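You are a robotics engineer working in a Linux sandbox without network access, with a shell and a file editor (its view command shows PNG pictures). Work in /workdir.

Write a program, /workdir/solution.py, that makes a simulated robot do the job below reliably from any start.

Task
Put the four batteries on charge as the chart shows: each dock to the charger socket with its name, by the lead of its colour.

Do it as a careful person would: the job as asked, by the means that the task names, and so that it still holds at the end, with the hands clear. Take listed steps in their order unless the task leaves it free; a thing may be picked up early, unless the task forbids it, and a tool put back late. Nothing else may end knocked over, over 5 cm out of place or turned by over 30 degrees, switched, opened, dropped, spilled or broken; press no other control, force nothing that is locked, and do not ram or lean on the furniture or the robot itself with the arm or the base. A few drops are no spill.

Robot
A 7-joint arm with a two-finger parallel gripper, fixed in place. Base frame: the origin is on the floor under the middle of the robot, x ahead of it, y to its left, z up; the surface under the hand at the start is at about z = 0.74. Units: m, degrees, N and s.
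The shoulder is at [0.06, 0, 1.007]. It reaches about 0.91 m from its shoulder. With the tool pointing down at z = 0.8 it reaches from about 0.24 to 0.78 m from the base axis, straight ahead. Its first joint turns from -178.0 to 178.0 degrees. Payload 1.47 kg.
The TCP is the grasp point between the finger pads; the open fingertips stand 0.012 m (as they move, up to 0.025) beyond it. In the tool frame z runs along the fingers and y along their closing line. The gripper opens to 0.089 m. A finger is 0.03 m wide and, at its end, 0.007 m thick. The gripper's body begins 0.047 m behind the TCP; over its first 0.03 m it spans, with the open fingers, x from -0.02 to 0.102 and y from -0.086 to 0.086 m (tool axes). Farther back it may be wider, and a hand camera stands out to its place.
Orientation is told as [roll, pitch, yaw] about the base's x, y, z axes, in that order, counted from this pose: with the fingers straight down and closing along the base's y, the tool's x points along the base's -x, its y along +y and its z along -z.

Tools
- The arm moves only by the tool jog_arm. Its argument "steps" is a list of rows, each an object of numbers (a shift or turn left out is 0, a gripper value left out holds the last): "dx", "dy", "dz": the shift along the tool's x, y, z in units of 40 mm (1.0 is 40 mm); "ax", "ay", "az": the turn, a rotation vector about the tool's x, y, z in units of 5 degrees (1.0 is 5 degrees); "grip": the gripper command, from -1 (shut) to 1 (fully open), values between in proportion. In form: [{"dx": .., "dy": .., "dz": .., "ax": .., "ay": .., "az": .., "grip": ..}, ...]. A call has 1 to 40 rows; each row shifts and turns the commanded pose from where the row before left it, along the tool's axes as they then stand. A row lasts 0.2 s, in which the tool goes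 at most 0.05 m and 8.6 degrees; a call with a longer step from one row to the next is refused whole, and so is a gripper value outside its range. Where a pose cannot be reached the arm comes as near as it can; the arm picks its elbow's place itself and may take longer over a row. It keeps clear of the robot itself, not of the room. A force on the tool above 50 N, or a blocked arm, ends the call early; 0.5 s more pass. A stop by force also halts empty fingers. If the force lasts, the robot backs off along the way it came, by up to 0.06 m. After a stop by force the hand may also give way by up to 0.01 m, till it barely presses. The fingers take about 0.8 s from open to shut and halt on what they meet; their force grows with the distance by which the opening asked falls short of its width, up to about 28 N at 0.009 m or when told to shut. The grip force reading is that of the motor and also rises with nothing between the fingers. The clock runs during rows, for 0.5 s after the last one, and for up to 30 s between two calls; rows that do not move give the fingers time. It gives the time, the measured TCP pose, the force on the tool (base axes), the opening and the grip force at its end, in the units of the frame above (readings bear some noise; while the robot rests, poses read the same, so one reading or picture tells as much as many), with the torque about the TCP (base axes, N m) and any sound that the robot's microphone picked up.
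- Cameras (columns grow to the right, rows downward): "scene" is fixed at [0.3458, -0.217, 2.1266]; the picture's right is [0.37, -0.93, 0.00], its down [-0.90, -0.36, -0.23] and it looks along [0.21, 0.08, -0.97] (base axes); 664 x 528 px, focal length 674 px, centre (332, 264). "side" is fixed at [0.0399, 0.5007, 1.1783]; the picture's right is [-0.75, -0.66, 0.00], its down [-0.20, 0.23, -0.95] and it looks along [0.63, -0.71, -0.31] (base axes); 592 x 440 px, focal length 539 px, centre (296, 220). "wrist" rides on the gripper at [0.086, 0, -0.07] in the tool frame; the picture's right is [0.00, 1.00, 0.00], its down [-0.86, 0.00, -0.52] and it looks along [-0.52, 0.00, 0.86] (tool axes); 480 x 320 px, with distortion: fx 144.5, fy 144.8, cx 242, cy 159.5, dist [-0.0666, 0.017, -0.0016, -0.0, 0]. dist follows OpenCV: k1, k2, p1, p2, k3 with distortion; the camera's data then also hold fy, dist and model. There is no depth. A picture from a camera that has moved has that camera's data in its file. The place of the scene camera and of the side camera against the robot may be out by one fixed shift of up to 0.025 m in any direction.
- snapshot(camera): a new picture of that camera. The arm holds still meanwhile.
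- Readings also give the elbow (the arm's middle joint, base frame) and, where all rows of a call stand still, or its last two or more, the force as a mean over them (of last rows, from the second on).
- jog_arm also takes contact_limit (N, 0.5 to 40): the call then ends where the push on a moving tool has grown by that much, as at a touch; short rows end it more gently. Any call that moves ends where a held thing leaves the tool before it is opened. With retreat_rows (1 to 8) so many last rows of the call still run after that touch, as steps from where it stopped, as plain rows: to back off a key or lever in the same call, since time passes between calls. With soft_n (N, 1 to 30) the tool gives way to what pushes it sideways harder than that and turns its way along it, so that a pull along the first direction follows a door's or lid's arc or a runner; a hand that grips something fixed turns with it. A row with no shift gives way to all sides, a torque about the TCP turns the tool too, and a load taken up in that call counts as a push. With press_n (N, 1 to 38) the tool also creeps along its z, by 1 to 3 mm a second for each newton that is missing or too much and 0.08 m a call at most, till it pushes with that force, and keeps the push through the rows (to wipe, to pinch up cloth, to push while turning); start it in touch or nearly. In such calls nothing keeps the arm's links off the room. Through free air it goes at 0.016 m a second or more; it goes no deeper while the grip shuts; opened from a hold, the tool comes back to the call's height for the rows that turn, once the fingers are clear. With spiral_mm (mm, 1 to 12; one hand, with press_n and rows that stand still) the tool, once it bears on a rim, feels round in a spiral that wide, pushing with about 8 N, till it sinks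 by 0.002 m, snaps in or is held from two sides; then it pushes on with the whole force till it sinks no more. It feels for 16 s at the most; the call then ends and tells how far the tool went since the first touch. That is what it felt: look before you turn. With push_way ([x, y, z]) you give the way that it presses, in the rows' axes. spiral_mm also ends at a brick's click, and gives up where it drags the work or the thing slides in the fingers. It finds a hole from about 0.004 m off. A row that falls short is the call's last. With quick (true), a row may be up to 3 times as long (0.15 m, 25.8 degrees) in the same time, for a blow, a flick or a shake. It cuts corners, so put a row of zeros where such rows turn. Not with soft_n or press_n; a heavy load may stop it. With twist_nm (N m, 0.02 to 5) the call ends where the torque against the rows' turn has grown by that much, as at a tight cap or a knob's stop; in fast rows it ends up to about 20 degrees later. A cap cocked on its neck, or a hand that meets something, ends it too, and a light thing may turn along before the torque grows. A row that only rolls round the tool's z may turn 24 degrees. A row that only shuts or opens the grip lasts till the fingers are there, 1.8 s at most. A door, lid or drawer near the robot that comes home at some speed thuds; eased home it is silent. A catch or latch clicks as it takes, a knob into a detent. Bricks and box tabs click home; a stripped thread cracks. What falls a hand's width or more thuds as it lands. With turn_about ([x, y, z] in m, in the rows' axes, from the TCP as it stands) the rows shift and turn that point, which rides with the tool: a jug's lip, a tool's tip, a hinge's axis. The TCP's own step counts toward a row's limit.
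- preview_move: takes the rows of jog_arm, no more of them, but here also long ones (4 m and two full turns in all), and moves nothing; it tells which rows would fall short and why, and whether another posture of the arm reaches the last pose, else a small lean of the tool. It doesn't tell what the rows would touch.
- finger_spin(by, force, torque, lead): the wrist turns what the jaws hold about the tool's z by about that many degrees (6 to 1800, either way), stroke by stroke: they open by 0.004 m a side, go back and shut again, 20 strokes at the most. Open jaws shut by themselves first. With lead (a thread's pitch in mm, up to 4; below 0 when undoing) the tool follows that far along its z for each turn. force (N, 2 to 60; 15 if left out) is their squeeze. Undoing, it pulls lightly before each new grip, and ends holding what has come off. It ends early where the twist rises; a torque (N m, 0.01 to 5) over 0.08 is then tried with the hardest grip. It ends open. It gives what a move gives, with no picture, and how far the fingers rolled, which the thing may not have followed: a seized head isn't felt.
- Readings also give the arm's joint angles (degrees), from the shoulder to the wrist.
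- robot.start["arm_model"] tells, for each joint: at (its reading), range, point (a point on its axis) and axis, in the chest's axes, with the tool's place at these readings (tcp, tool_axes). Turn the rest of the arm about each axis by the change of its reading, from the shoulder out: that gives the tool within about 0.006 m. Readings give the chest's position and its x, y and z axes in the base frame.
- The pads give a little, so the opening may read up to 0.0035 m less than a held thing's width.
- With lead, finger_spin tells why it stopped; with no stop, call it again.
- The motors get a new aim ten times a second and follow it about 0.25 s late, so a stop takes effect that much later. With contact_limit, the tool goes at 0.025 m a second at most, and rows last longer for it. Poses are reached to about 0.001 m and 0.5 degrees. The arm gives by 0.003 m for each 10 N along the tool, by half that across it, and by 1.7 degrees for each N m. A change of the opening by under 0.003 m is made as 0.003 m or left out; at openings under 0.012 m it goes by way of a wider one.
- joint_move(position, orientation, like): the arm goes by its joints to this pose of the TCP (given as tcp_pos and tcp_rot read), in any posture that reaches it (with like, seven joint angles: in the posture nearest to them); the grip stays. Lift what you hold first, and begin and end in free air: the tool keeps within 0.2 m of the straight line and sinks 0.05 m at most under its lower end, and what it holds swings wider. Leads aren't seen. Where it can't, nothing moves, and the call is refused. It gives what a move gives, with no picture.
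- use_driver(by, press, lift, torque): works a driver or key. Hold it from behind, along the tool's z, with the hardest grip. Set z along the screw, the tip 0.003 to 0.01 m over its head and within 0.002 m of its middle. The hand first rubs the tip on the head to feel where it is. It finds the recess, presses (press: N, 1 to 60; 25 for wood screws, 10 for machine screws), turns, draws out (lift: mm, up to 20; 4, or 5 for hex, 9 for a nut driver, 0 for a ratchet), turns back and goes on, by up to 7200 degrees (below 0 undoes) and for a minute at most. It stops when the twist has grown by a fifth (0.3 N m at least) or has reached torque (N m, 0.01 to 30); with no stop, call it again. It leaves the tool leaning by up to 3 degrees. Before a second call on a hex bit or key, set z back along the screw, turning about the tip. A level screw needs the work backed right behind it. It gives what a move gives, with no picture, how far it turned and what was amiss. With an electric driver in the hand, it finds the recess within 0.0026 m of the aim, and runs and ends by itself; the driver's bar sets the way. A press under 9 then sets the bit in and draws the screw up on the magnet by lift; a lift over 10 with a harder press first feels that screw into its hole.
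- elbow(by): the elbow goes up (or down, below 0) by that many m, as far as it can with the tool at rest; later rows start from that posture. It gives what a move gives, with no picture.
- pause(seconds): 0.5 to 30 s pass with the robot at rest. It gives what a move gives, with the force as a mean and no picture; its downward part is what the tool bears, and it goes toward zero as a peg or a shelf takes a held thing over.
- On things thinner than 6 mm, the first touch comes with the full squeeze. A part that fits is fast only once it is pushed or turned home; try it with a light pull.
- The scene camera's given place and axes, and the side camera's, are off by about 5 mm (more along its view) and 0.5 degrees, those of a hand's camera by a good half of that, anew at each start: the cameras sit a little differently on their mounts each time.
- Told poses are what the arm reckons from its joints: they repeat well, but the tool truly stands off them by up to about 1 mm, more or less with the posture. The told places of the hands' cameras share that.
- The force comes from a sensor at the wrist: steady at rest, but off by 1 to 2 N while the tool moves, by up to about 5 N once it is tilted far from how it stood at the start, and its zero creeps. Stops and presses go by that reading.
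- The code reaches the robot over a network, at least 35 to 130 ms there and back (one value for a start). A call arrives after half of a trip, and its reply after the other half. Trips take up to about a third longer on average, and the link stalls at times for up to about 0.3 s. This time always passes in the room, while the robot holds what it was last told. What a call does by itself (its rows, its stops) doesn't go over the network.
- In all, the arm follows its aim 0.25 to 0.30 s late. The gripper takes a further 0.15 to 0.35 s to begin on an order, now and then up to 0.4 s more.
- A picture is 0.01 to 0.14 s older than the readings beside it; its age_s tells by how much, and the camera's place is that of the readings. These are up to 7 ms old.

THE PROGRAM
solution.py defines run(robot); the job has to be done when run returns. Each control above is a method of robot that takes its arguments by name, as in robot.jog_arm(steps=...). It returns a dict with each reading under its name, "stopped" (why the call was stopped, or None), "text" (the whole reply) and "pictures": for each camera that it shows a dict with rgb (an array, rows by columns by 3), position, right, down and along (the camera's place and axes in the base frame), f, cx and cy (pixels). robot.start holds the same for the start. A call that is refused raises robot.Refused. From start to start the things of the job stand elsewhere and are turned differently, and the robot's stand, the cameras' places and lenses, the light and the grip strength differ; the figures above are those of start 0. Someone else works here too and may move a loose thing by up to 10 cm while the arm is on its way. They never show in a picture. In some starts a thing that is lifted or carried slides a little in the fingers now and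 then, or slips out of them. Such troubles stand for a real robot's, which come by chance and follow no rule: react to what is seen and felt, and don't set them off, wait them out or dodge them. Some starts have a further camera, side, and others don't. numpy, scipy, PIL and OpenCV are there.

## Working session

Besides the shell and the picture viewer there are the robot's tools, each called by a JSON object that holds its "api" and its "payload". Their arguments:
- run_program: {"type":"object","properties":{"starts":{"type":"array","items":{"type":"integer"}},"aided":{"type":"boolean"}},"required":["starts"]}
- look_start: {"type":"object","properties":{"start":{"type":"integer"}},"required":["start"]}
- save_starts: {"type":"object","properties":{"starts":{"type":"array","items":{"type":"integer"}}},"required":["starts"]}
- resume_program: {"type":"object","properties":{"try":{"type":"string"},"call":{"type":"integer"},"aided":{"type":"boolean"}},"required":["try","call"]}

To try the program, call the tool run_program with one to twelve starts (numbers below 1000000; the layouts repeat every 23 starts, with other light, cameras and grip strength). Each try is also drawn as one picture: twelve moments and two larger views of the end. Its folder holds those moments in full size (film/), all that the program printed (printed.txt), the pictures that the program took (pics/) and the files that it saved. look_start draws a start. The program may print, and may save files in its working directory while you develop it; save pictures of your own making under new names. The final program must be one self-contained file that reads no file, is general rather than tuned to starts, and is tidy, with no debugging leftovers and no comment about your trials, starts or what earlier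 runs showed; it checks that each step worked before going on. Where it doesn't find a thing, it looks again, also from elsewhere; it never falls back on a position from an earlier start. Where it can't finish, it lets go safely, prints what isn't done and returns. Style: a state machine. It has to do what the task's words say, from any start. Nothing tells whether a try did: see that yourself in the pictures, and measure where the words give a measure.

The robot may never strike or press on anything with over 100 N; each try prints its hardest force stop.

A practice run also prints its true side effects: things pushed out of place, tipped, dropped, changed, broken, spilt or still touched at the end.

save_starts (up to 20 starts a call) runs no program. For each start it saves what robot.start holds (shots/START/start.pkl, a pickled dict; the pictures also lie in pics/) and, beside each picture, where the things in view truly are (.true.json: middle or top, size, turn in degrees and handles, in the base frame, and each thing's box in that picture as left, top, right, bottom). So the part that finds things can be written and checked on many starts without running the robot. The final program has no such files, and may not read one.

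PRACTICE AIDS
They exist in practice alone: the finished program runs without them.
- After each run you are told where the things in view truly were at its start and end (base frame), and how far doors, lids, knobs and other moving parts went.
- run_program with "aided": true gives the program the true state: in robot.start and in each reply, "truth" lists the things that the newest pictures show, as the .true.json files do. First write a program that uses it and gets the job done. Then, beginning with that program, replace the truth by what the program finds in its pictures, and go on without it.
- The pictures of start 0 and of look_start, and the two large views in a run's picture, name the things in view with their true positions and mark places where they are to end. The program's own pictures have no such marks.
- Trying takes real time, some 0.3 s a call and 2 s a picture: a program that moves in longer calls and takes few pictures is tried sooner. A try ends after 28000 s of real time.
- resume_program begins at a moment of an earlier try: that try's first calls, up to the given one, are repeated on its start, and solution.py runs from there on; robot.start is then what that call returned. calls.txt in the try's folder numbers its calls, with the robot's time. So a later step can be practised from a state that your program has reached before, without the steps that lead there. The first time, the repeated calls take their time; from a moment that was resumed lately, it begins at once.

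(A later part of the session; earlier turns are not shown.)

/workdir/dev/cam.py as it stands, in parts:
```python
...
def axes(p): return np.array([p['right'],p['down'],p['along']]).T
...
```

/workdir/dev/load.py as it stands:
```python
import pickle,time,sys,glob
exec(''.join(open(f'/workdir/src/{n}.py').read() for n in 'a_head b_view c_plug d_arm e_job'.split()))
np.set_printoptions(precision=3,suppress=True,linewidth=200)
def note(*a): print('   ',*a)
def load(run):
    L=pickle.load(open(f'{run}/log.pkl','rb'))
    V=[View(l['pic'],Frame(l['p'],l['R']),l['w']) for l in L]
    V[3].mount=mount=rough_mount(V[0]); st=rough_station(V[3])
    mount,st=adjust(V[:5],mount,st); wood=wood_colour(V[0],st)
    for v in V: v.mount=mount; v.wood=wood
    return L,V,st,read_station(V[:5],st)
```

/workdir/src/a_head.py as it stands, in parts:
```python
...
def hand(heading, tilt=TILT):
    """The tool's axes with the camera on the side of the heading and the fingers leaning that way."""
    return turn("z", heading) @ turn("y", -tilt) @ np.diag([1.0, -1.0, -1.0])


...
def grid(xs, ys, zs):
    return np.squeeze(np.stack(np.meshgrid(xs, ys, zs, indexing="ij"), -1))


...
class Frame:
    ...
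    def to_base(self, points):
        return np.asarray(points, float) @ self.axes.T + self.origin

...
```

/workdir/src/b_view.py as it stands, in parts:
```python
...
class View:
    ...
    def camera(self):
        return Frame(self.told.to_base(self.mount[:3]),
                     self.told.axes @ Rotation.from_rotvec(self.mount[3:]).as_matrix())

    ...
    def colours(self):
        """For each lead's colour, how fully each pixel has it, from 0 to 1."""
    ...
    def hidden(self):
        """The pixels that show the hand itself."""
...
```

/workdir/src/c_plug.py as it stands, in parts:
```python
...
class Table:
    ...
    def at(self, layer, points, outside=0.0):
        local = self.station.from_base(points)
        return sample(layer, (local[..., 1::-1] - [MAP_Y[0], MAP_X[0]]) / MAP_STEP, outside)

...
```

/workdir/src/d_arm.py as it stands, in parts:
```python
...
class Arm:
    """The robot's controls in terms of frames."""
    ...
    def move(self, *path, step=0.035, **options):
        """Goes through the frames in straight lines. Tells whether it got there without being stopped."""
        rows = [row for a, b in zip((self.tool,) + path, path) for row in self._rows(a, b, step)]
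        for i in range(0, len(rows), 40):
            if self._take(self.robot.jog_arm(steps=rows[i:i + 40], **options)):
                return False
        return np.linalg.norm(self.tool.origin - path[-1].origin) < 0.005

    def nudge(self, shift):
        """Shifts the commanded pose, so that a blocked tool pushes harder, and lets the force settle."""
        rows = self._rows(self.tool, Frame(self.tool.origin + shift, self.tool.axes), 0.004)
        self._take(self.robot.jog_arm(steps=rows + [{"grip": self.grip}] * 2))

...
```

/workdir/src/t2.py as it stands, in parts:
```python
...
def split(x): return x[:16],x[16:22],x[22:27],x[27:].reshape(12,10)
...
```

```bash
cd /workdir; cat > dev/pushes.py <<'EOF'
import re,sys,numpy as np
def parse(l):
    v=re.findall(r'\[([^\]]*)\]',l); return [np.array(x.split(),float) for x in v[:3]]
for run in sys.argv[1:]:
    L=open(run+'/notes.txt').read().split('\n')
    for i,l in enumerate(L):
        if l.startswith('held') : g=parse(L[i-2]) if 'jaws' in L[i-2] else None
        if l.startswith('push '):
            j=i-1
            while ' nudge ' in L[j]: j-=1
            s=parse(L[j]); e=parse(L[i-1]); u=parse(L[i+1]); o=parse(L[i+2])
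            w=l.split(); tr=[t for t in w[4:] if ':' in t]; peak=max(float(t.split(':')[1]) for t in tr)
            print(run[5:],w[1][0],w[2].ljust(6),w[3].ljust(5),'gz %.1f hd %4.0f'%(g[0][2]*1000-740,(g[1][2]+360)%360-180),'z0 %.1f'%(s[0][2]*1000-776),'peak %2.0f'%peak,'end F',np.round(e[2]-s[2]),'unl',np.round(u[2]-s[2]),'dyz %.1f %.1f'%tuple((u[0]-s[0])[1:]*1000),'open dyz %.1f %.1f'%tuple((o[0]-u[0])[1:]*1000))
EOF
python3 dev/pushes.py runs/010_start0 runs/010_start4 runs/010_start9
```

```text
010_start0 b -0.02  home  gz 29.1 hd   15 z0 24.8 peak 18 end F [-16.   2.   4.] unl [ 0. -0. -5.] dyz 0.1 -2.1 open dyz 0.0 0.1
010_start0 b 0.129  home  gz 29.6 hd   67 z0 25.2 peak  8 end F [-8. -1.  0.] unl [-2. -1. -4.] dyz -0.2 -1.6 open dyz 0.0 0.1
010_start0 r 0.217  home  gz 28.9 hd   22 z0 24.4 peak  9 end F [-8. -1.  1.] unl [-3.  0. -1.] dyz 0.7 -1.8 open dyz -0.9 1.9
010_start0 r 0.06   home  gz 30.0 hd  -89 z0 25.4 peak 29 end F [-28.   2.   9.] unl [-2.  0. -5.] dyz -0.5 -2.8 open dyz 0.0 0.0
010_start0 y 0.02   home  gz 30.1 hd   -2 z0 25.5 peak  8 end F [-8.  1.  0.] unl [ 1. -0. -5.] dyz -0.4 -1.8 open dyz 0.0 0.1
010_start0 y -0.129 home  gz 29.3 hd  -70 z0 24.9 peak 13 end F [-13.   2.   3.] unl [-2.  1. -2.] dyz -0.2 -1.9 open dyz -0.5 1.8
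010_start0 g -0.217 home  gz 29.5 hd    6 z0 24.5 peak 11 end F [-10.   4.   2.] unl [-1.  2. -4.] dyz 0.5 -1.5 open dyz -0.1 0.1
010_start0 g -0.06  home  gz 29.6 hd   87 z0 24.1 peak 25 end F [-25.   5.   7.] unl [-2.  0. -3.] dyz 0.9 -1.5 open dyz -0.5 1.5
010_start4 y 0.02   home  gz 29.7 hd  -21 z0 25.3 peak 12 end F [-12.   1.   2.] unl [-2.  1. -4.] dyz 0.2 -2.2 open dyz 0.0 0.1
010_start4 y -0.129 home  gz 29.4 hd  -61 z0 24.8 peak 14 end F [-14.   3.   4.] unl [-2.  1. -1.] dyz 0.4 -2.0 open dyz -1.1 1.7
010_start4 g -0.217 home  gz 30.1 hd  -18 z0 25.0 peak 16 end F [-16.   4.   3.] unl [-2.  1. -4.] dyz 0.2 -1.4 open dyz -0.1 0.1
010_start4 g -0.06  home  gz 29.0 hd   61 z0 23.9 peak 17 end F [-16.   2.   4.] unl [-2.  0. -2.] dyz 0.6 -1.3 open dyz -0.5 0.7
010_start4 r 0.217  home  gz 29.4 hd  -34 z0 24.6 peak 13 end F [-9. -1.  2.] unl [ 2.  1. -5.] dyz 0.3 -1.7 open dyz 0.0 0.0
010_start4 r 0.06   home  gz 29.1 hd  -95 z0 24.9 peak 10 end F [-8.  0.  1.] unl [ 1. -0. -5.] dyz 0.7 -2.4 open dyz 0.0 0.1
010_start4 b -0.02  home  gz 29.0 hd  -16 z0 25.0 peak 10 end F [-9.  0. -0.] unl [-2.  0. -4.] dyz 0.6 -2.4 open dyz 0.0 0.1
010_start4 b 0.129  home  gz 30.1 hd   87 z0 25.8 peak 20 end F [-17.  -0.   4.] unl [ 0.  0. -5.] dyz -0.1 -2.1 open dyz 0.0 0.1
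010_start9 b -0.02  home  gz 29.2 hd  -26 z0 24.6 peak 11 end F [-11.   0.   2.] unl [ 1. -0. -4.] dyz -0.5 -1.9 open dyz 0.0 0.0
010_start9 b 0.129  home  gz 29.9 hd   55 z0 26.1 peak 12 end F [-8. -2.  1.] unl [ 0. -1. -4.] dyz -0.8 -2.7 open dyz 0.0 0.1
010_start9 r 0.217  home  gz 29.7 hd   13 z0 24.4 peak 16 end F [-16.  -3.   5.] unl [-0. -2. -2.] dyz -1.2 -1.2 open dyz 1.2 1.5
010_start9 r 0.06   home  gz 30.1 hd  -50 z0 25.1 peak 12 end F [-11.   0.   2.] unl [-2. -0. -3.] dyz 0.1 -1.4 open dyz 0.0 0.1
010_start9 y -0.129 home  gz 28.9 hd  -86 z0 23.4 peak 23 end F [-23.   2.   8.] unl [-3. -0.  1.] dyz -0.1 -0.5 open dyz 0.7 0.8
010_start9 y 0.02   stuck gz 29.7 hd -134 z0 24.7 peak 34 end F [-34.  -1.  10.] unl [-2.  1. -6.] dyz -0.5 -3.2 open dyz -1.9 1.6
010_start9 y 0.02   stuck gz 29.7 hd -134 z0 17.4 peak 35 end F [-35.  -1.  13.] unl [-3.  0.  1.] dyz 0.1 -0.5 open dyz 0.1 1.7
010_start9 g -0.217 home  gz 29.7 hd  -67 z0 25.6 peak 16 end F [-16.   2.   4.] unl [-2. -1. -4.] dyz -1.0 -2.4 open dyz 0.0 0.0
010_start9 g -0.06  home  gz 28.7 hd   70 z0 24.2 peak 10 end F [-10.   1.   2.] unl [-2. -1. -1.] dyz 0.1 -1.9 open dyz -0.3 1.2
```

```bash
cd /workdir; cat > src/x3.py <<'EOF'
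def note(*a): pass
def run(robot):
    a=Arm(robot); a.grip=-1
    way=np.array([1.,0,0]); 
    p=a.tool.origin+[0.007,0,0]
    a.move(Frame(p,hand(-0.1)),step=0.005)
    rest=a.force; f=np.zeros(3)
    for i in range(14):
        side=f*[0,1,1]
        a.nudge(0.002*way-0.0003*side)
        f=a.force-rest
        print(np.round((a.tool.origin-p)*1000,1),np.round(f,1),round(np.degrees(np.arcsin(a.tool.axes[0,2])),1),a.snapped)
        if a.snapped or f[0]<-34: break
EOF
cat src/a_head.py src/b_view.py src/c_plug.py src/d_arm.py src/x3.py > solution.py
```

```text
(no output)
```

{"api": "resume_program", "payload": {"try": "010_start0", "call": 125}}

```text
start 0: the program ran to its end; ended at 220 s after 10 calls; force stops 0; side effects: field tx lead b is still touched; picture: runs/012_start0/film.png
truly, at the start (base frame, m): red lead middle [0.501, -0.184, 0.743]; red plug middle [0.589, -0.12, 0.746], turned -70.0 degrees; red plug middle [0.608, -0.177, 0.746], turned -70.0 degrees; blue lead middle [0.497, 0.078, 0.744]; blue plug middle [0.596, 0.126, 0.746], turned -75.0 degrees; blue plug middle [0.599, 0.074, 0.747], turned -75.0 degrees; yellow lead middle [0.467, -0.249, 0.744]; yellow plug middle [0.57, -0.218, 0.747], turned -87.0 degrees; yellow plug middle [0.572, -0.277, 0.746], turned -90.0 degrees; green lead middle [0.538, 0.016, 0.743]; green plug middle [0.645, 0.008, 0.746], turned -110.0 degrees; green plug middle [0.624, -0.048, 0.746], turned -110.0 degrees; orange t-shirt middle [0.557, 0.274, 0.777], its own corners (two of the hem, then the upper outer ends) [[0.577, 0.219, 0.743], [0.54, 0.273, 0.741], [0.574, 0.367, 0.741], [0.607, 0.295, 0.741]], the middle of its top edge [0.574, 0.313, 0.793], 17% lying open
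truly, at the end (base frame, m): red lead middle [0.606, 0.055, 0.762]; red plug middle [0.701, 0.127, 0.776], turned -89.0 degrees; red plug middle [0.701, -0.03, 0.777], turned -90.0 degrees; blue lead middle [0.603, -0.035, 0.764]; blue plug middle [0.701, 0.039, 0.776], turned -90.0 degrees; blue plug middle [0.7, -0.11, 0.776], turned -90.0 degrees; yellow lead middle [0.467, -0.245, 0.743]; yellow plug middle [0.569, -0.216, 0.746], turned -93.0 degrees; yellow plug middle [0.572, -0.277, 0.746], turned -90.0 degrees; green lead middle [0.429, -0.06, 0.743]; green plug middle [0.536, -0.038, 0.746], turned -93.0 degrees; green plug middle [0.529, -0.083, 0.746], turned -84.0 degrees; orange t-shirt middle [0.557, 0.274, 0.777], its own corners (two of the hem, then the upper outer ends) [[0.577, 0.219, 0.743], [0.54, 0.273, 0.741], [0.574, 0.367, 0.741], [0.607, 0.295, 0.741]], the middle of its top edge [0.574, 0.313, 0.793], 17% lying open
[ 1.1  0.3 -0.5] [ 0.  -0.5  0. ] 19.9 False
[ 3.1  0.1 -0.8] [-1.2 -0.6 -0.1] 19.8 False
[ 4.4  0.4 -0.9] [-3.4 -0.4  0. ] 19.6 False
[ 6.1  0.5 -1.1] [-5.1 -0.6  0.2] 19.5 False
[ 6.8  0.5 -1. ] [-7.3 -0.7  1.3] 19.4 False
[ 7.8  0.7 -1.2] [-10.7  -0.3   3. ] 19.3 False
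[ 7.9  0.7 -1.2] [-15.9  -0.4   6.2] 19.2 False
[10.   0.4 -1.7] [-17.8  -0.2   8. ] 19.4 False
[10.8  0.6 -2. ] [-23.   -0.7  12.4] 19.4 True
```

```bash
cd /workdir; cat > src/x3.py <<'EOF'
def note(*a): pass
def run(robot):
    a=Arm(robot); a.grip=-1
    way=np.array([1.,0,0]); 
    tip=np.array([0.0358,0,-0.0232]); local=hand(0).T@tip
    p=a.tool.origin+[0.007,0,-0.0007]+tip-hand(-0.1,23.5)@local
    a.move(Frame(p,hand(-0.1,23.5)),step=0.005)
    rest=a.force; f=np.zeros(3)
    for i in range(14):
        a.nudge(0.002*way)
        f=a.force-rest
        print(np.round((a.tool.origin-p)*1000,1),np.round(f,1),round(np.degrees(np.arcsin(a.tool.axes[0,2])),1),a.snapped)
        if a.snapped or f[0]<-34: break
EOF
cat src/a_head.py src/b_view.py src/c_plug.py src/d_arm.py src/x3.py > solution.py
```

```text
(no output)
```

{"api": "resume_program", "payload": {"try": "010_start0", "call": 125}}

```text
start 0: the program ran to its end; ended at 219 s after 9 calls; force stops 0; side effects: field tx lead b is still touched; picture: runs/013_start0/film.png
truly, at the start (base frame, m): red lead middle [0.501, -0.184, 0.743]; red plug middle [0.589, -0.12, 0.746], turned -70.0 degrees; red plug middle [0.608, -0.177, 0.746], turned -70.0 degrees; blue lead middle [0.497, 0.078, 0.744]; blue plug middle [0.596, 0.126, 0.746], turned -75.0 degrees; blue plug middle [0.599, 0.074, 0.747], turned -75.0 degrees; yellow lead middle [0.467, -0.249, 0.744]; yellow plug middle [0.57, -0.218, 0.747], turned -87.0 degrees; yellow plug middle [0.572, -0.277, 0.746], turned -90.0 degrees; green lead middle [0.538, 0.016, 0.743]; green plug middle [0.645, 0.008, 0.746], turned -110.0 degrees; green plug middle [0.624, -0.048, 0.746], turned -110.0 degrees; orange t-shirt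 middle [0.557, 0.274, 0.777], its own corners (two of the hem, then the upper outer ends) [[0.577, 0.219, 0.743], [0.54, 0.273, 0.741], [0.574, 0.367, 0.741], [0.607, 0.295, 0.741]], the middle of its top edge [0.574, 0.313, 0.793], 17% lying open
truly, at the end (base frame, m): red lead middle [0.606, 0.055, 0.762]; red plug middle [0.701, 0.127, 0.776], turned -89.0 degrees; red plug middle [0.7, -0.03, 0.778], turned -90.0 degrees; blue lead middle [0.603, -0.035, 0.764]; blue plug middle [0.701, 0.039, 0.776], turned -90.0 degrees; blue plug middle [0.7, -0.11, 0.776], turned -90.0 degrees; yellow lead middle [0.467, -0.245, 0.743]; yellow plug middle [0.569, -0.216, 0.746], turned -93.0 degrees; yellow plug middle [0.572, -0.277, 0.746], turned -90.0 degrees; green lead middle [0.429, -0.06, 0.743]; green plug middle [0.536, -0.038, 0.746], turned -93.0 degrees; green plug middle [0.529, -0.083, 0.746], turned -84.0 degrees; orange t-shirt middle [0.557, 0.274, 0.777], its own corners (two of the hem, then the upper outer ends) [[0.577, 0.219, 0.743], [0.54, 0.273, 0.741], [0.574, 0.367, 0.741], [0.607, 0.295, 0.741]], the middle of its top edge [0.574, 0.313, 0.793], 17% lying open
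[ 1.5  0.1 -0.3] [ 0.  -0.6 -0.1] 23.4 False
[ 3.3 -0.4 -0.4] [-0.8  0.  -0.1] 23.3 False
[ 3.9 -0.5 -0.3] [-3.4 -0.2  0.9] 23.2 False
[6.1 0.  0.2] [-4.4  0.2  1.7] 23.2 False
[6.7 0.  0.2] [-6.3  0.6  2.2] 23.1 False
[8.  0.  0.1] [-9.2  0.7  4.5] 23.1 False
[8.1 0.1 0.2] [-13.2   0.5   5.1] 22.9 False
[10.6  0.   0.1] [-13.9   0.5   5.7] 22.9 True
```

```bash
cd /workdir; cat > dev/t16.py <<'EOF'
exec(open('dev/load.py').read())
import collections
D=collections.defaultdict(list); other=collections.defaultdict(list)
for run in sys.argv[1:]:
    L,V,st,W=load(run)
    for l,v in list(zip(L,V))[5:]:
        if l['w']<0.02 or not l['truth']: continue
        r,b=v.chroma
        for t in l['truth']:
            if t['name'].endswith('plug'):
                p=np.array(t['centre'])+[0,0,0.0065]
                if np.linalg.norm(p-v.camera.origin)>0.33 or v.at(v.hidden.astype(np.float32),p[None],1)[0]>0: continue
                c=t['name'].split()[0]; D[c].append([v.at(x,p[None],0)[0] for x in (r,b,v.colours[c],v.value/v.wood.max())])
        for name,pts in dict(shirt=grid(np.arange(-.17,-.1,.005),np.arange(.3,.36,.005),0.03),wood=grid(np.arange(-.4,-.3,.005),np.arange(-.2,.2,.01),0),wall=grid(np.arange(-.25,-.05,.01),-.3,np.arange(.02,.1,.01))).items():
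            if 'survey' in l['tag']:
                P=st.to_base(pts).reshape(-1,3); ok=v.at(v.hidden.astype(np.float32),P,1)==0
                other[name].append(np.c_[v.at(r,P),v.at(b,P)][ok])
for c,d in D.items():
    d=np.array(d); d=d[np.argsort(d[:,2])]; print(c,len(d),'mask pct',np.percentile(d[:,2],[2,5,10,25,50])); print(d[[3,6,9,12,16,len(d)//2]].T)
for n,d in other.items():
    d=np.vstack(d); print(n,np.nanpercentile(d,[0.5,5,50,95,99.5],axis=0).T)
EOF
OMP_NUM_THREADS=1 python3 dev/t16.py runs/010_start0 runs/010_start4 runs/010_start9
```

```text
red 256 mask pct [0.192 0.269 0.4   0.679 1.   ]
[[0.261 0.301 0.316 0.328 0.34  0.914]
 [0.276 0.272 0.277 0.264 0.256 0.124]
 [0.122 0.202 0.232 0.255 0.28  1.   ]
 [1.507 1.429 1.734 1.478 1.641 1.322]]
blue 248 mask pct [0.861 0.935 0.955 0.998 1.   ]
[[-0.346 -0.353 -0.366 -0.386 -0.394 -0.86 ]
 [ 0.614  0.625  0.637  0.631  0.629  0.981]
 [ 0.843  0.88   0.925  0.935  0.939  1.   ]
 [ 1.261  1.298  1.331  1.7    1.778  1.186]]
yellow 278 mask pct [0.023 0.232 0.4   1.    1.   ]
[[-0.184 -0.105 -0.145 -0.115 -0.094 -0.013]
 [-0.18  -0.28  -0.422 -0.384 -0.399 -1.126]
 [ 0.     0.043  0.098  0.16   0.273  1.   ]
 [ 1.507  1.897  1.504  1.427  1.948  1.255]]
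green 310 mask pct [0.    0.    0.    0.858 1.   ]
[[-0.839  0.731 -0.606  0.738  0.331 -0.648]
 [ 0.546  0.108  0.582  0.248  0.108 -0.077]
 [ 0.     0.     0.     0.     0.     1.   ]
 [ 0.971  1.299  0.669  0.798  1.173  1.294]]
shirt [[ 0.147  0.277  0.448  0.578  0.711]
 [-0.808 -0.683 -0.471 -0.139  0.06 ]]
wood [[-0.166 -0.03   0.009  0.07   0.092]
 [-0.157 -0.082 -0.001  0.064  0.221]]
wall [[-0.16  -0.148 -0.125 -0.101 -0.088]
 [ 0.203  0.216  0.246  0.268  0.279]]
```

```bash
cd /workdir && ls && cat build.sh && wc -l src/* && cat src/a_head.py src/b_view.py
```

```text
__pycache__
build.sh
dev
pics
runs
shots
solution.py
src
start0
tmp
#!/bin/bash
cd /workdir; cat src/a_head.py src/b_view.py src/c_plug.py src/d_arm.py src/e_job.py src/z_dev.py > solution.py; python3 -m py_compile solution.py
  112 src/a_head.py
  275 src/b_view.py
  211 src/c_plug.py
  169 src/d_arm.py
  388 src/e_job.py
   68 src/t1.py
   28 src/t10.py
   16 src/t11.py
   19 src/t12.py
   17 src/t13.py
   27 src/t2.py
   26 src/t3.py
   18 src/t4.py
   18 src/t5.py
   21 src/t6.py
   14 src/t7.py
    9 src/t8.py
   19 src/t9.py
   93 src/v0.py
   10 src/x1.py
   17 src/x2.py
   13 src/x3.py
   37 src/z_dev.py
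 1625 total
"""Connects each battery dock to the charger socket of its name, by the lead of its colour.

All seeing is done with the wrist camera. Lengths are in metres, angles in degrees, forces in newtons.
The station's frame has its origin on the table under the middle of the charger's face, with x into
the face, y to the left and z up. A plug's frame has x toward its pin.
"""
from collections import Counter
from contextlib import suppress
from dataclasses import dataclass
from functools import cached_property
from itertools import islice

import cv2
import numpy as np
from scipy import ndimage
from scipy.optimize import least_squares, linear_sum_assignment
from scipy.spatial.transform import Rotation

TABLE = 0.74
COLOURS = ("red", "blue", "yellow", "green")

# The charging station, in its own frame.
DOCKS = np.array([0.217, 0.129, -0.129, -0.217])
PORTS = np.array([0.06, 0.02, -0.02, -0.06])
SOCKET_Z = 0.036
LABEL_HALF, LABEL_FOOT, LABEL_TOP = 0.0375, 0.0434, 0.057
PANEL_HALF, PANEL_FOOT = 0.0833, 0.0139
WORD_HALF, WORD_FOOT, WORD_TOP = 0.0175, 0.0468, 0.0541
STATION_HALF, STATION_DEPTH, BOARD_LIP = 0.265, 0.13, 0.007

# A lead: the half sizes of a plug's body, the ends of its pin and sleeve from its middle, the cable.
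PLUG_HALF = np.array([0.0133, 0.0065, 0.0065])
PIN_TIP, SLEEVE_END = 0.0228, 0.023
CABLE_LENGTH = 0.28

# The hand, with points on its outline in the tool's frame: fingers, knuckles, body, wrist and camera.
FULL_OPENING, NARROW_OPENING = 0.089, 0.03
FINGER_TIP, FINGER_HALF, FINGER_THICKNESS = 0.0252, 0.015, 0.008
TILT, MAX_HEADING = 20.0, 140.0
HAND_POINTS = np.array([[x, side * y, z] for xs, y, z in [
    ((-0.015, 0.016), 0.02, 0.024), ((-0.015, 0.016), 0.035, -0.02), ((-0.015, 0.016), 0.056, -0.06),
    ((-0.025, 0.025), 0.05, -0.05), ((-0.038, 0.038), 0.045, -0.15), ((-0.058,), 0.015, -0.09),
    ((-0.058,), 0.015, -0.125), ((-0.045, 0.045), 0.045, -0.3), ((0.09,), 0.014, -0.06), ((0.11,), 0.014, -0.085),
] for x in xs for side in (1, -1)])

# The cells of the table's maps, in the station's frame.
MAP_STEP = 0.0015
MAP_X, MAP_Y = np.arange(-0.45, 0.12, MAP_STEP), np.arange(-0.48, 0.48, MAP_STEP)
WALL_MARGIN = 0.008


def turn(axis, degrees):
    return Rotation.from_euler(axis, degrees, degrees=True).as_matrix()


def hand(heading, tilt=TILT):
    """The tool's axes with the camera on the side of the heading and the fingers leaning that way."""
    return turn("z", heading) @ turn("y", -tilt) @ np.diag([1.0, -1.0, -1.0])


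def wrap(degrees):
    return (degrees + 180.0) % 360.0 - 180.0


def bearing(vectors):
    return np.degrees(np.arctan2(vectors[..., 1], vectors[..., 0]))


def corners(half):
    return np.array([[x, y, z] for x in (-1, 1) for y in (-1, 1) for z in (-1, 1)]) * half


def grid(xs, ys, zs):
    return np.squeeze(np.stack(np.meshgrid(xs, ys, zs, indexing="ij"), -1))


@dataclass
class Frame:
    origin: np.ndarray
    axes: np.ndarray

    @classmethod
    def level(cls, origin, heading):
        return cls(np.array(origin, float), turn("z", heading))

    @property
    def heading(self):
        return float(bearing(self.axes[:, 0]))

    def to_base(self, points):
        return np.asarray(points, float) @ self.axes.T + self.origin

    def from_base(self, points):
        return (np.asarray(points, float) - self.origin) @ self.axes

    def moved(self, shift):
        """This frame shifted along its own axes."""
        return Frame(self.to_base(shift), self.axes)

    def raised(self, height):
        return Frame(self.origin + [0, 0, height], self.axes)

    def at_height(self, height):
        """This frame at a height over the table."""
        return self.raised(TABLE + height - self.origin[2])

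    def toward(self, other, share):
        spin = Rotation.from_matrix(self.axes.T @ other.axes).as_rotvec()
        return Frame(self.origin + share * (other.origin - self.origin),
                     self.axes @ Rotation.from_rotvec(share * spin).as_matrix())


# ---------------------------------------------------------------------------------------- pictures

def sample(image, pixels, outside=np.nan):
    """The image's values at pixel positions of any shape."""
    flat = pixels.reshape(-1, 2)
    padded = np.zeros((-(-len(flat) // 1000) * 1000, 2), np.float32)
    padded[:len(flat)] = flat
    values = cv2.remap(image, padded.reshape(-1, 1000, 2), None, cv2.INTER_LINEAR,
                       borderMode=cv2.BORDER_CONSTANT, borderValue=(outside,) * 4)
    return values.reshape((-1,) + image.shape[2:])[:len(flat)].reshape(pixels.shape[:-1] + image.shape[2:])


def ramp(value, low, high):
    return np.clip((value - low) / (high - low), 0.0, 1.0)


class View:
    """A wrist picture with the hand's pose. The mount corrects the camera's told place and turn."""

    def __init__(self, picture, tool, opening, mount=None, wood=None):
        self.picture, self.tool, self.opening = picture, tool, opening
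        self.mount = np.zeros(6) if mount is None else mount
        self.wood = wood
        self.rgb = picture["rgb"].astype(np.float32)
        self.value = self.rgb.max(axis=2)
        u, _, vt = np.linalg.svd(np.array([picture["right"], picture["down"], picture["along"]]).T)
        self.told = Frame(np.array(picture["position"], float), u @ vt)

    @property
    def camera(self):
        return Frame(self.told.to_base(self.mount[:3]),
                     self.told.axes @ Rotation.from_rotvec(self.mount[3:]).as_matrix())

    def project(self, points):
        pic, local = self.picture, self.camera.from_base(points)
        depth = np.maximum(local[..., 2], 0.4 * np.hypot(local[..., 0], local[..., 1]) + 1e-6)
        x, y = local[..., 0] / depth, local[..., 1] / depth
        k1, k2, p1, p2, k3 = pic.get("dist", np.zeros(5))
        r = x * x + y * y
        gain = 1 + r * (k1 + r * (k2 + r * k3))
        u = x * gain + 2 * p1 * x * y + p2 * (r + 2 * x * x)
        v = y * gain + 2 * p2 * x * y + p1 * (r + 2 * y * y)
        return np.stack([pic["cx"] - 0.5 + pic["f"] * u, pic["cy"] - 0.5 + pic.get("fy", pic["f"]) * v], -1)

    def at(self, image, points, outside=np.nan):
        return sample(image, self.project(points), outside)

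    def cover(self, points, grow=0):
        """The mask of the pixels that the convex hull of the points hides."""
        mask = np.zeros(self.value.shape, np.uint8)
        cv2.fillConvexPoly(mask, cv2.convexHull(np.round(self.project(points)).astype(np.int32).reshape(-1, 2)), 1)
        return cv2.dilate(mask, np.ones((2 * grow + 1,) * 2, np.uint8)) > 0

    @cached_property
    def chroma(self):
        """Log ratios of red and of blue to green, zero on the table's wood whatever the light."""
        logs = np.log((cv2.GaussianBlur(self.rgb, (0, 0), 0.6) + 6) / (self.wood + 6))
        return logs[..., 0] - logs[..., 1], logs[..., 2] - logs[..., 1]

    @cached_property
    def colours(self):
        """For each lead's colour, how fully each pixel has it, from 0 to 1."""
        red, blue = self.chroma
        lit = ramp(self.value / self.wood.max(), 0.15, 0.3)
        masks = {"red": ramp(red, 0.2, 0.7) * ramp(blue + 0.5 * red, -0.05, 0.1),
                 "blue": ramp(blue - 0.5 * red, 0.45, 0.85) * ramp(blue, 0.3, 0.5),
                 "yellow": ramp(-blue, 0.2, 0.8) * ramp(-0.25 * blue - np.abs(red), -0.06, 0.02),
                 "green": ramp(-red, 0.15, 0.55) * ramp(-0.3 * red - blue, -0.05, 0.1)}
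        return {name: (mask * lit).astype(np.float32) for name, mask in masks.items()}

    @cached_property
    def clutter(self):
        """How unlike the bare table each pixel is, by its hue or its darkness, from 0 to 1."""
        dark = 1 - ramp(self.value / self.wood.max(), 0.2, 0.35)
        return np.maximum(ramp(np.hypot(*self.chroma), 0.25, 0.45), dark).astype(np.float32)

    @cached_property
    def hidden(self):
        """The pixels that show the hand itself."""
        inner = self.opening / 2
        sections = [(0.025, inner, inner + 0.008), (0.0, inner, inner + 0.013),
                    (-0.022, inner - 0.001, inner + 0.022), (-0.058, 0.008, max(0.058, inner + 0.04))]
        mask = self.cover(self.tool.to_base(grid([-0.02, 0.03], [-0.055, 0.055], [-0.047, -0.07])))
        for side in (1, -1):
            for pair in zip(sections, sections[1:]):
                mask |= self.cover(self.tool.to_base([[x, side * y, z] for z, *ys in pair for y in ys
                                                      for x in (-0.015, 0.016)]), 1)
        return mask


# ------------------------------------------------------------------------- the station and the mount

def edge(start, end, count, bright):
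    """Rows of a point on an edge, the edge's direction and the direction of its brighter side."""
    along = np.subtract(end, start)
    return np.hstack([np.linspace(start, end, count), np.tile(along / np.linalg.norm(along), (count, 1)),
                      np.tile(bright, (count, 1))])


def finger_edges(opening):
    """The outline of the dark fingers, in the tool's frame, when fully open or at the narrow opening."""
    tip = 0.0113 if opening > 0.06 else 0.0239
    front, back, inner, outer = 0.0158, -0.0137, opening / 2, opening / 2 + 0.0072
    rows = []
    for s in (1, -1):
        rows += [edge([front, s * (inner + 0.0025), tip], [front, s * (inner + 0.005), tip], 3, [0, 0, 1]),
                 edge([0.01, s * inner, tip], [-0.01, s * inner, tip], 5, [0, -s, 0]),
                 edge([back, s * inner, tip - 0.005], [back, s * inner, tip - 0.028], 5, [0, -s, 0]),
                 edge([front, s * outer, tip - 0.003], [front, s * outer, tip - 0.011], 3, [0, s, 0])]
    return np.vstack(rows)


def face_edges():
    """The outlines of the docks' labels and of the charger's panel, in the station's frame."""
    rows = [edge([0, -0.075, PANEL_FOOT], [0, 0.075, PANEL_FOOT], 6, [0, 0, 1])]
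    rows += [edge([0, y - 0.034, LABEL_FOOT], [0, y + 0.034, LABEL_FOOT], 5, [0, 0, 1]) for y in DOCKS]
    for s in (1, -1):
        rows.append(edge([0, s * PANEL_HALF, 0.02], [0, s * PANEL_HALF, 0.06], 4, [0, -s, 0]))
        rows += [edge([0, y, LABEL_FOOT + 0.004], [0, y, LABEL_TOP - 0.004], 2, [0, -s, 0])
                 for y in DOCKS + s * LABEL_HALF]
    return np.vstack(rows)


def edge_pixels(view, frame, edges):
    """Where edge points are expected in the picture, and their normals toward the brighter side."""
    pixels = view.project(frame.to_base(edges[:, :3]))
    along = view.project(frame.to_base(edges[:, :3] + 1e-4 * edges[:, 3:6])) - pixels
    bright = view.project(frame.to_base(edges[:, :3] + 1e-4 * edges[:, 6:])) - pixels
    normals = along[:, ::-1] * [-1, 1] / (np.linalg.norm(along, axis=1, keepdims=True) + 1e-12)
    return pixels, normals * np.sign((normals * bright).sum(axis=1, keepdims=True))


def measure_edges(view, frame, edges, reach):
    """The edge points that show within reach pixels: their model points, pixels and normals."""
    pixels, normals = edge_pixels(view, frame, edges)
    steps = np.arange(-reach - 2, reach + 2.01, 0.25)
    profiles = sample(view.value, pixels[:, None] + steps[:, None] * normals[:, None])
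    taps = np.linspace(-2, 2, 17)
    kernel = taps * np.exp(-taps ** 2 / 1.28)
    slopes = np.lib.stride_tricks.sliding_window_view(np.nan_to_num(profiles), 17, axis=1) @ kernel
    peak = slopes.argmax(axis=1)
    found = (np.isfinite(profiles).all(axis=1) & (peak > 0) & (peak < slopes.shape[1] - 1)
             & (slopes.max(axis=1) > 12 * kernel[taps > 0].sum()))
    slopes, peak = slopes[found], peak[found]
    before, top, after = (slopes[np.arange(len(peak)), peak + k] for k in (-1, 0, 1))
    offsets = -reach + 0.25 * (peak + 0.5 * (before - after) / np.minimum(before - 2 * top + after, -1e-9))
    return edges[found, :3], pixels[found] + offsets[:, None] * normals[found], normals[found]


def measure_ports(view, station):
    """The charger's dark sockets that show, each as two measures like those of an edge."""
    span = np.arange(-0.009, 0.0091, 0.0004)
    patch = grid(0, span, span)
    radius = np.linalg.norm(patch, axis=-1)
    points, pixels = [], []
    for y in PORTS:
        model = np.array([0, y, SOCKET_Z])
        middle = model
        for _ in range(3):
            values = view.at(view.value, station.to_base(middle + patch))
            ground = np.median(values[(radius > 0.007) & (radius < 0.009)])
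            darkness = (ground - values) * (radius < 0.0075)
            if not darkness.max() > 0.2 * ground:
                break
            weights = np.maximum(darkness - 0.3 * darkness.max(), 0)
            middle = middle + np.tensordot(weights, patch, 2) / weights.sum()
        else:
            points += [model] * 2
            pixels += [view.project(station.to_base(middle))] * 2
    return np.reshape(points, (-1, 3)), np.reshape(pixels, (-1, 2)), np.tile(np.eye(2), (len(points) // 2, 1))


def misfit(view, frame, measures):
    points, pixels, normals = measures
    return ((view.project(frame.to_base(points)) - pixels) * normals).sum(axis=1)


def rough_mount(view):
    """The shift of the camera that lays the fingers' outline best on the picture."""
    edges = finger_edges(view.opening)
    image = cv2.GaussianBlur(np.minimum(view.value, 0.8 * np.median(view.value)), (0, 0), 0.8)
    span = np.arange(-0.012, 0.0121, 0.001)
    shifts = grid(span, span, span[::2]).reshape(-1, 3)
    view.mount = np.zeros(6)
    normals = edge_pixels(view, view.tool, edges)[1]
    pixels = view.project(view.tool.to_base(edges[:, :3]) - (shifts @ view.told.axes.T)[:, None])
    contrast = (sample(image, pixels + 1.5 * normals, 0) - sample(image, pixels - 1.5 * normals, 0)).mean(axis=1)
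    return np.r_[shifts[contrast.argmax()], np.zeros(3)]


def rough_station(view):
    """The station's frame from the light and dark pattern of its face, or None."""
    step = 0.003
    span = np.arange(-85, 86) * step
    panel = np.abs(span) < PANEL_HALF
    labels = np.abs(span[:, None] - DOCKS).min(axis=1) < LABEL_HALF
    pattern = {0.006: np.zeros_like(panel), 0.024: panel, 0.0495: panel | labels, 0.066: panel}
    template = np.stack(list(pattern.values()), -1).astype(np.float32).reshape(1, -1)
    image = cv2.GaussianBlur(view.value, (0, 0), 0.7)
    best, station = 0.5, None
    for heading in np.arange(-30, 31, 2):
        places = grid(np.arange(0.45, 0.9, 0.002), np.arange(-0.65, 0.65, step), TABLE) @ turn("z", heading).T
        seen = np.stack([view.at(image, places + [0, 0, z], 40) for z in pattern], -1)
        scores = cv2.matchTemplate(seen.reshape(len(seen), -1), template, cv2.TM_CCOEFF_NORMED)[:, ::len(pattern)]
        row, column = np.unravel_index(scores.argmax(), scores.shape)
        if scores[row, column] > best:
            best, station = scores[row, column], Frame.level(places[row, column + len(span) // 2], heading)
    return station


def adjust(views, mount, station):
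    """Fits the camera's mount and the station's frame to all views together; None if they fit badly."""
    spread = np.array([0.004] * 3 + [0.007] * 3)
    state = np.r_[mount, station.origin, station.heading]

    def unpack(x):
        for view in views:
            view.mount = x[:6]
        return Frame.level(x[6:9], x[9])

    for reach in (6, 4, 3, 2, 1.5):
        station = unpack(state)
        fingers = [measure_edges(v, v.tool, finger_edges(v.opening), min(reach, 2)) for v in views]
        faces = [measure_edges(v, station, face_edges(), reach) for v in views]
        ports = [measure_ports(v, station) for v in views]

        def residuals(x):
            frame = unpack(x)
            return np.concatenate([misfit(v, v.tool, m) / 0.6 for v, m in zip(views, fingers)]
                                  + [misfit(v, frame, m) / 0.4 for v, m in zip(views, faces)]
                                  + [misfit(v, frame, m) / 0.2 for v, m in zip(views, ports) if reach < 4]
                                  + [x[:6] / spread, [(x[8] - TABLE) / 0.0003]])

        state = least_squares(residuals, state, x_scale=np.r_[spread, [0.003] * 3, 1], loss="soft_l1").x
    station = unpack(state)
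    errors = np.abs(np.concatenate([misfit(v, station, m) for v, m in zip(views, ports)]))
    return (state[:6], station) if (errors < 0.7).sum() >= 16 else None


def wood_colour(view, station):
    pixels = view.at(view.rgb, station.to_base(grid(np.arange(-0.25, -0.03, 0.004), np.arange(-0.2, 0.2, 0.004), 0)))
    return np.nanmedian(pixels.reshape(-1, 3), axis=0)


def read_station(views, station):
    """For each lead's colour, the places of its dock and of the charger's socket with the dock's name."""
    def face(y, half, foot, top):
        points = station.to_base(grid(0, y + np.linspace(half, -half, 160), np.linspace(top, foot, 24)))
        nearest = min(views, key=lambda view: np.linalg.norm(view.camera.origin - points[80, 12])
                      + np.isnan(view.at(view.value, points)).any())
        return nearest, points.transpose(1, 0, 2)

    hues, names = [], []
    for y in DOCKS:
        view, points = face(y, LABEL_HALF - 0.003, LABEL_FOOT + 0.0018, LABEL_TOP - 0.0015)
        hues.append([view.at(view.colours[colour], points, 0).mean() for colour in COLOURS])
        label = view.at(view.rgb, points, 0)
        ground = np.median(np.hstack([label[:, :10], label[:, -10:]]), axis=(0, 1))
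        ink = np.abs((label - ground).sum(axis=2))
        columns = np.flatnonzero(ink.mean(axis=0) > 0.4 * np.percentile(ink.mean(axis=0), 90))
        names.append(cv2.GaussianBlur(cv2.resize(ink[:, columns[0]:columns[-1] + 1], (144, 20)), (0, 0), 2))
    likeness = np.zeros((4, 4))
    for j, y in enumerate(PORTS):
        view, points = face(y, WORD_HALF / 0.9, WORD_FOOT - 0.0007, WORD_TOP + 0.0007)
        ink = -view.at(view.value, points, 0)
        for i, name in enumerate(names):
            likeness[i, j] = max(cv2.matchTemplate(ink, cv2.resize(name, (width, 20)), cv2.TM_CCOEFF_NORMED).max()
                                 for width in (136, 140, 144, 148))
    docks, colours = linear_sum_assignment(hues, maximize=True)
    ports = linear_sum_assignment(likeness, maximize=True)[1]
    if np.array(hues)[docks, colours].min() < 0.15 or likeness[docks, ports].mean() < 0.45:
        return None
    return {COLOURS[c]: (DOCKS[d], PORTS[p]) for d, c, p in zip(docks, colours, ports)}
```

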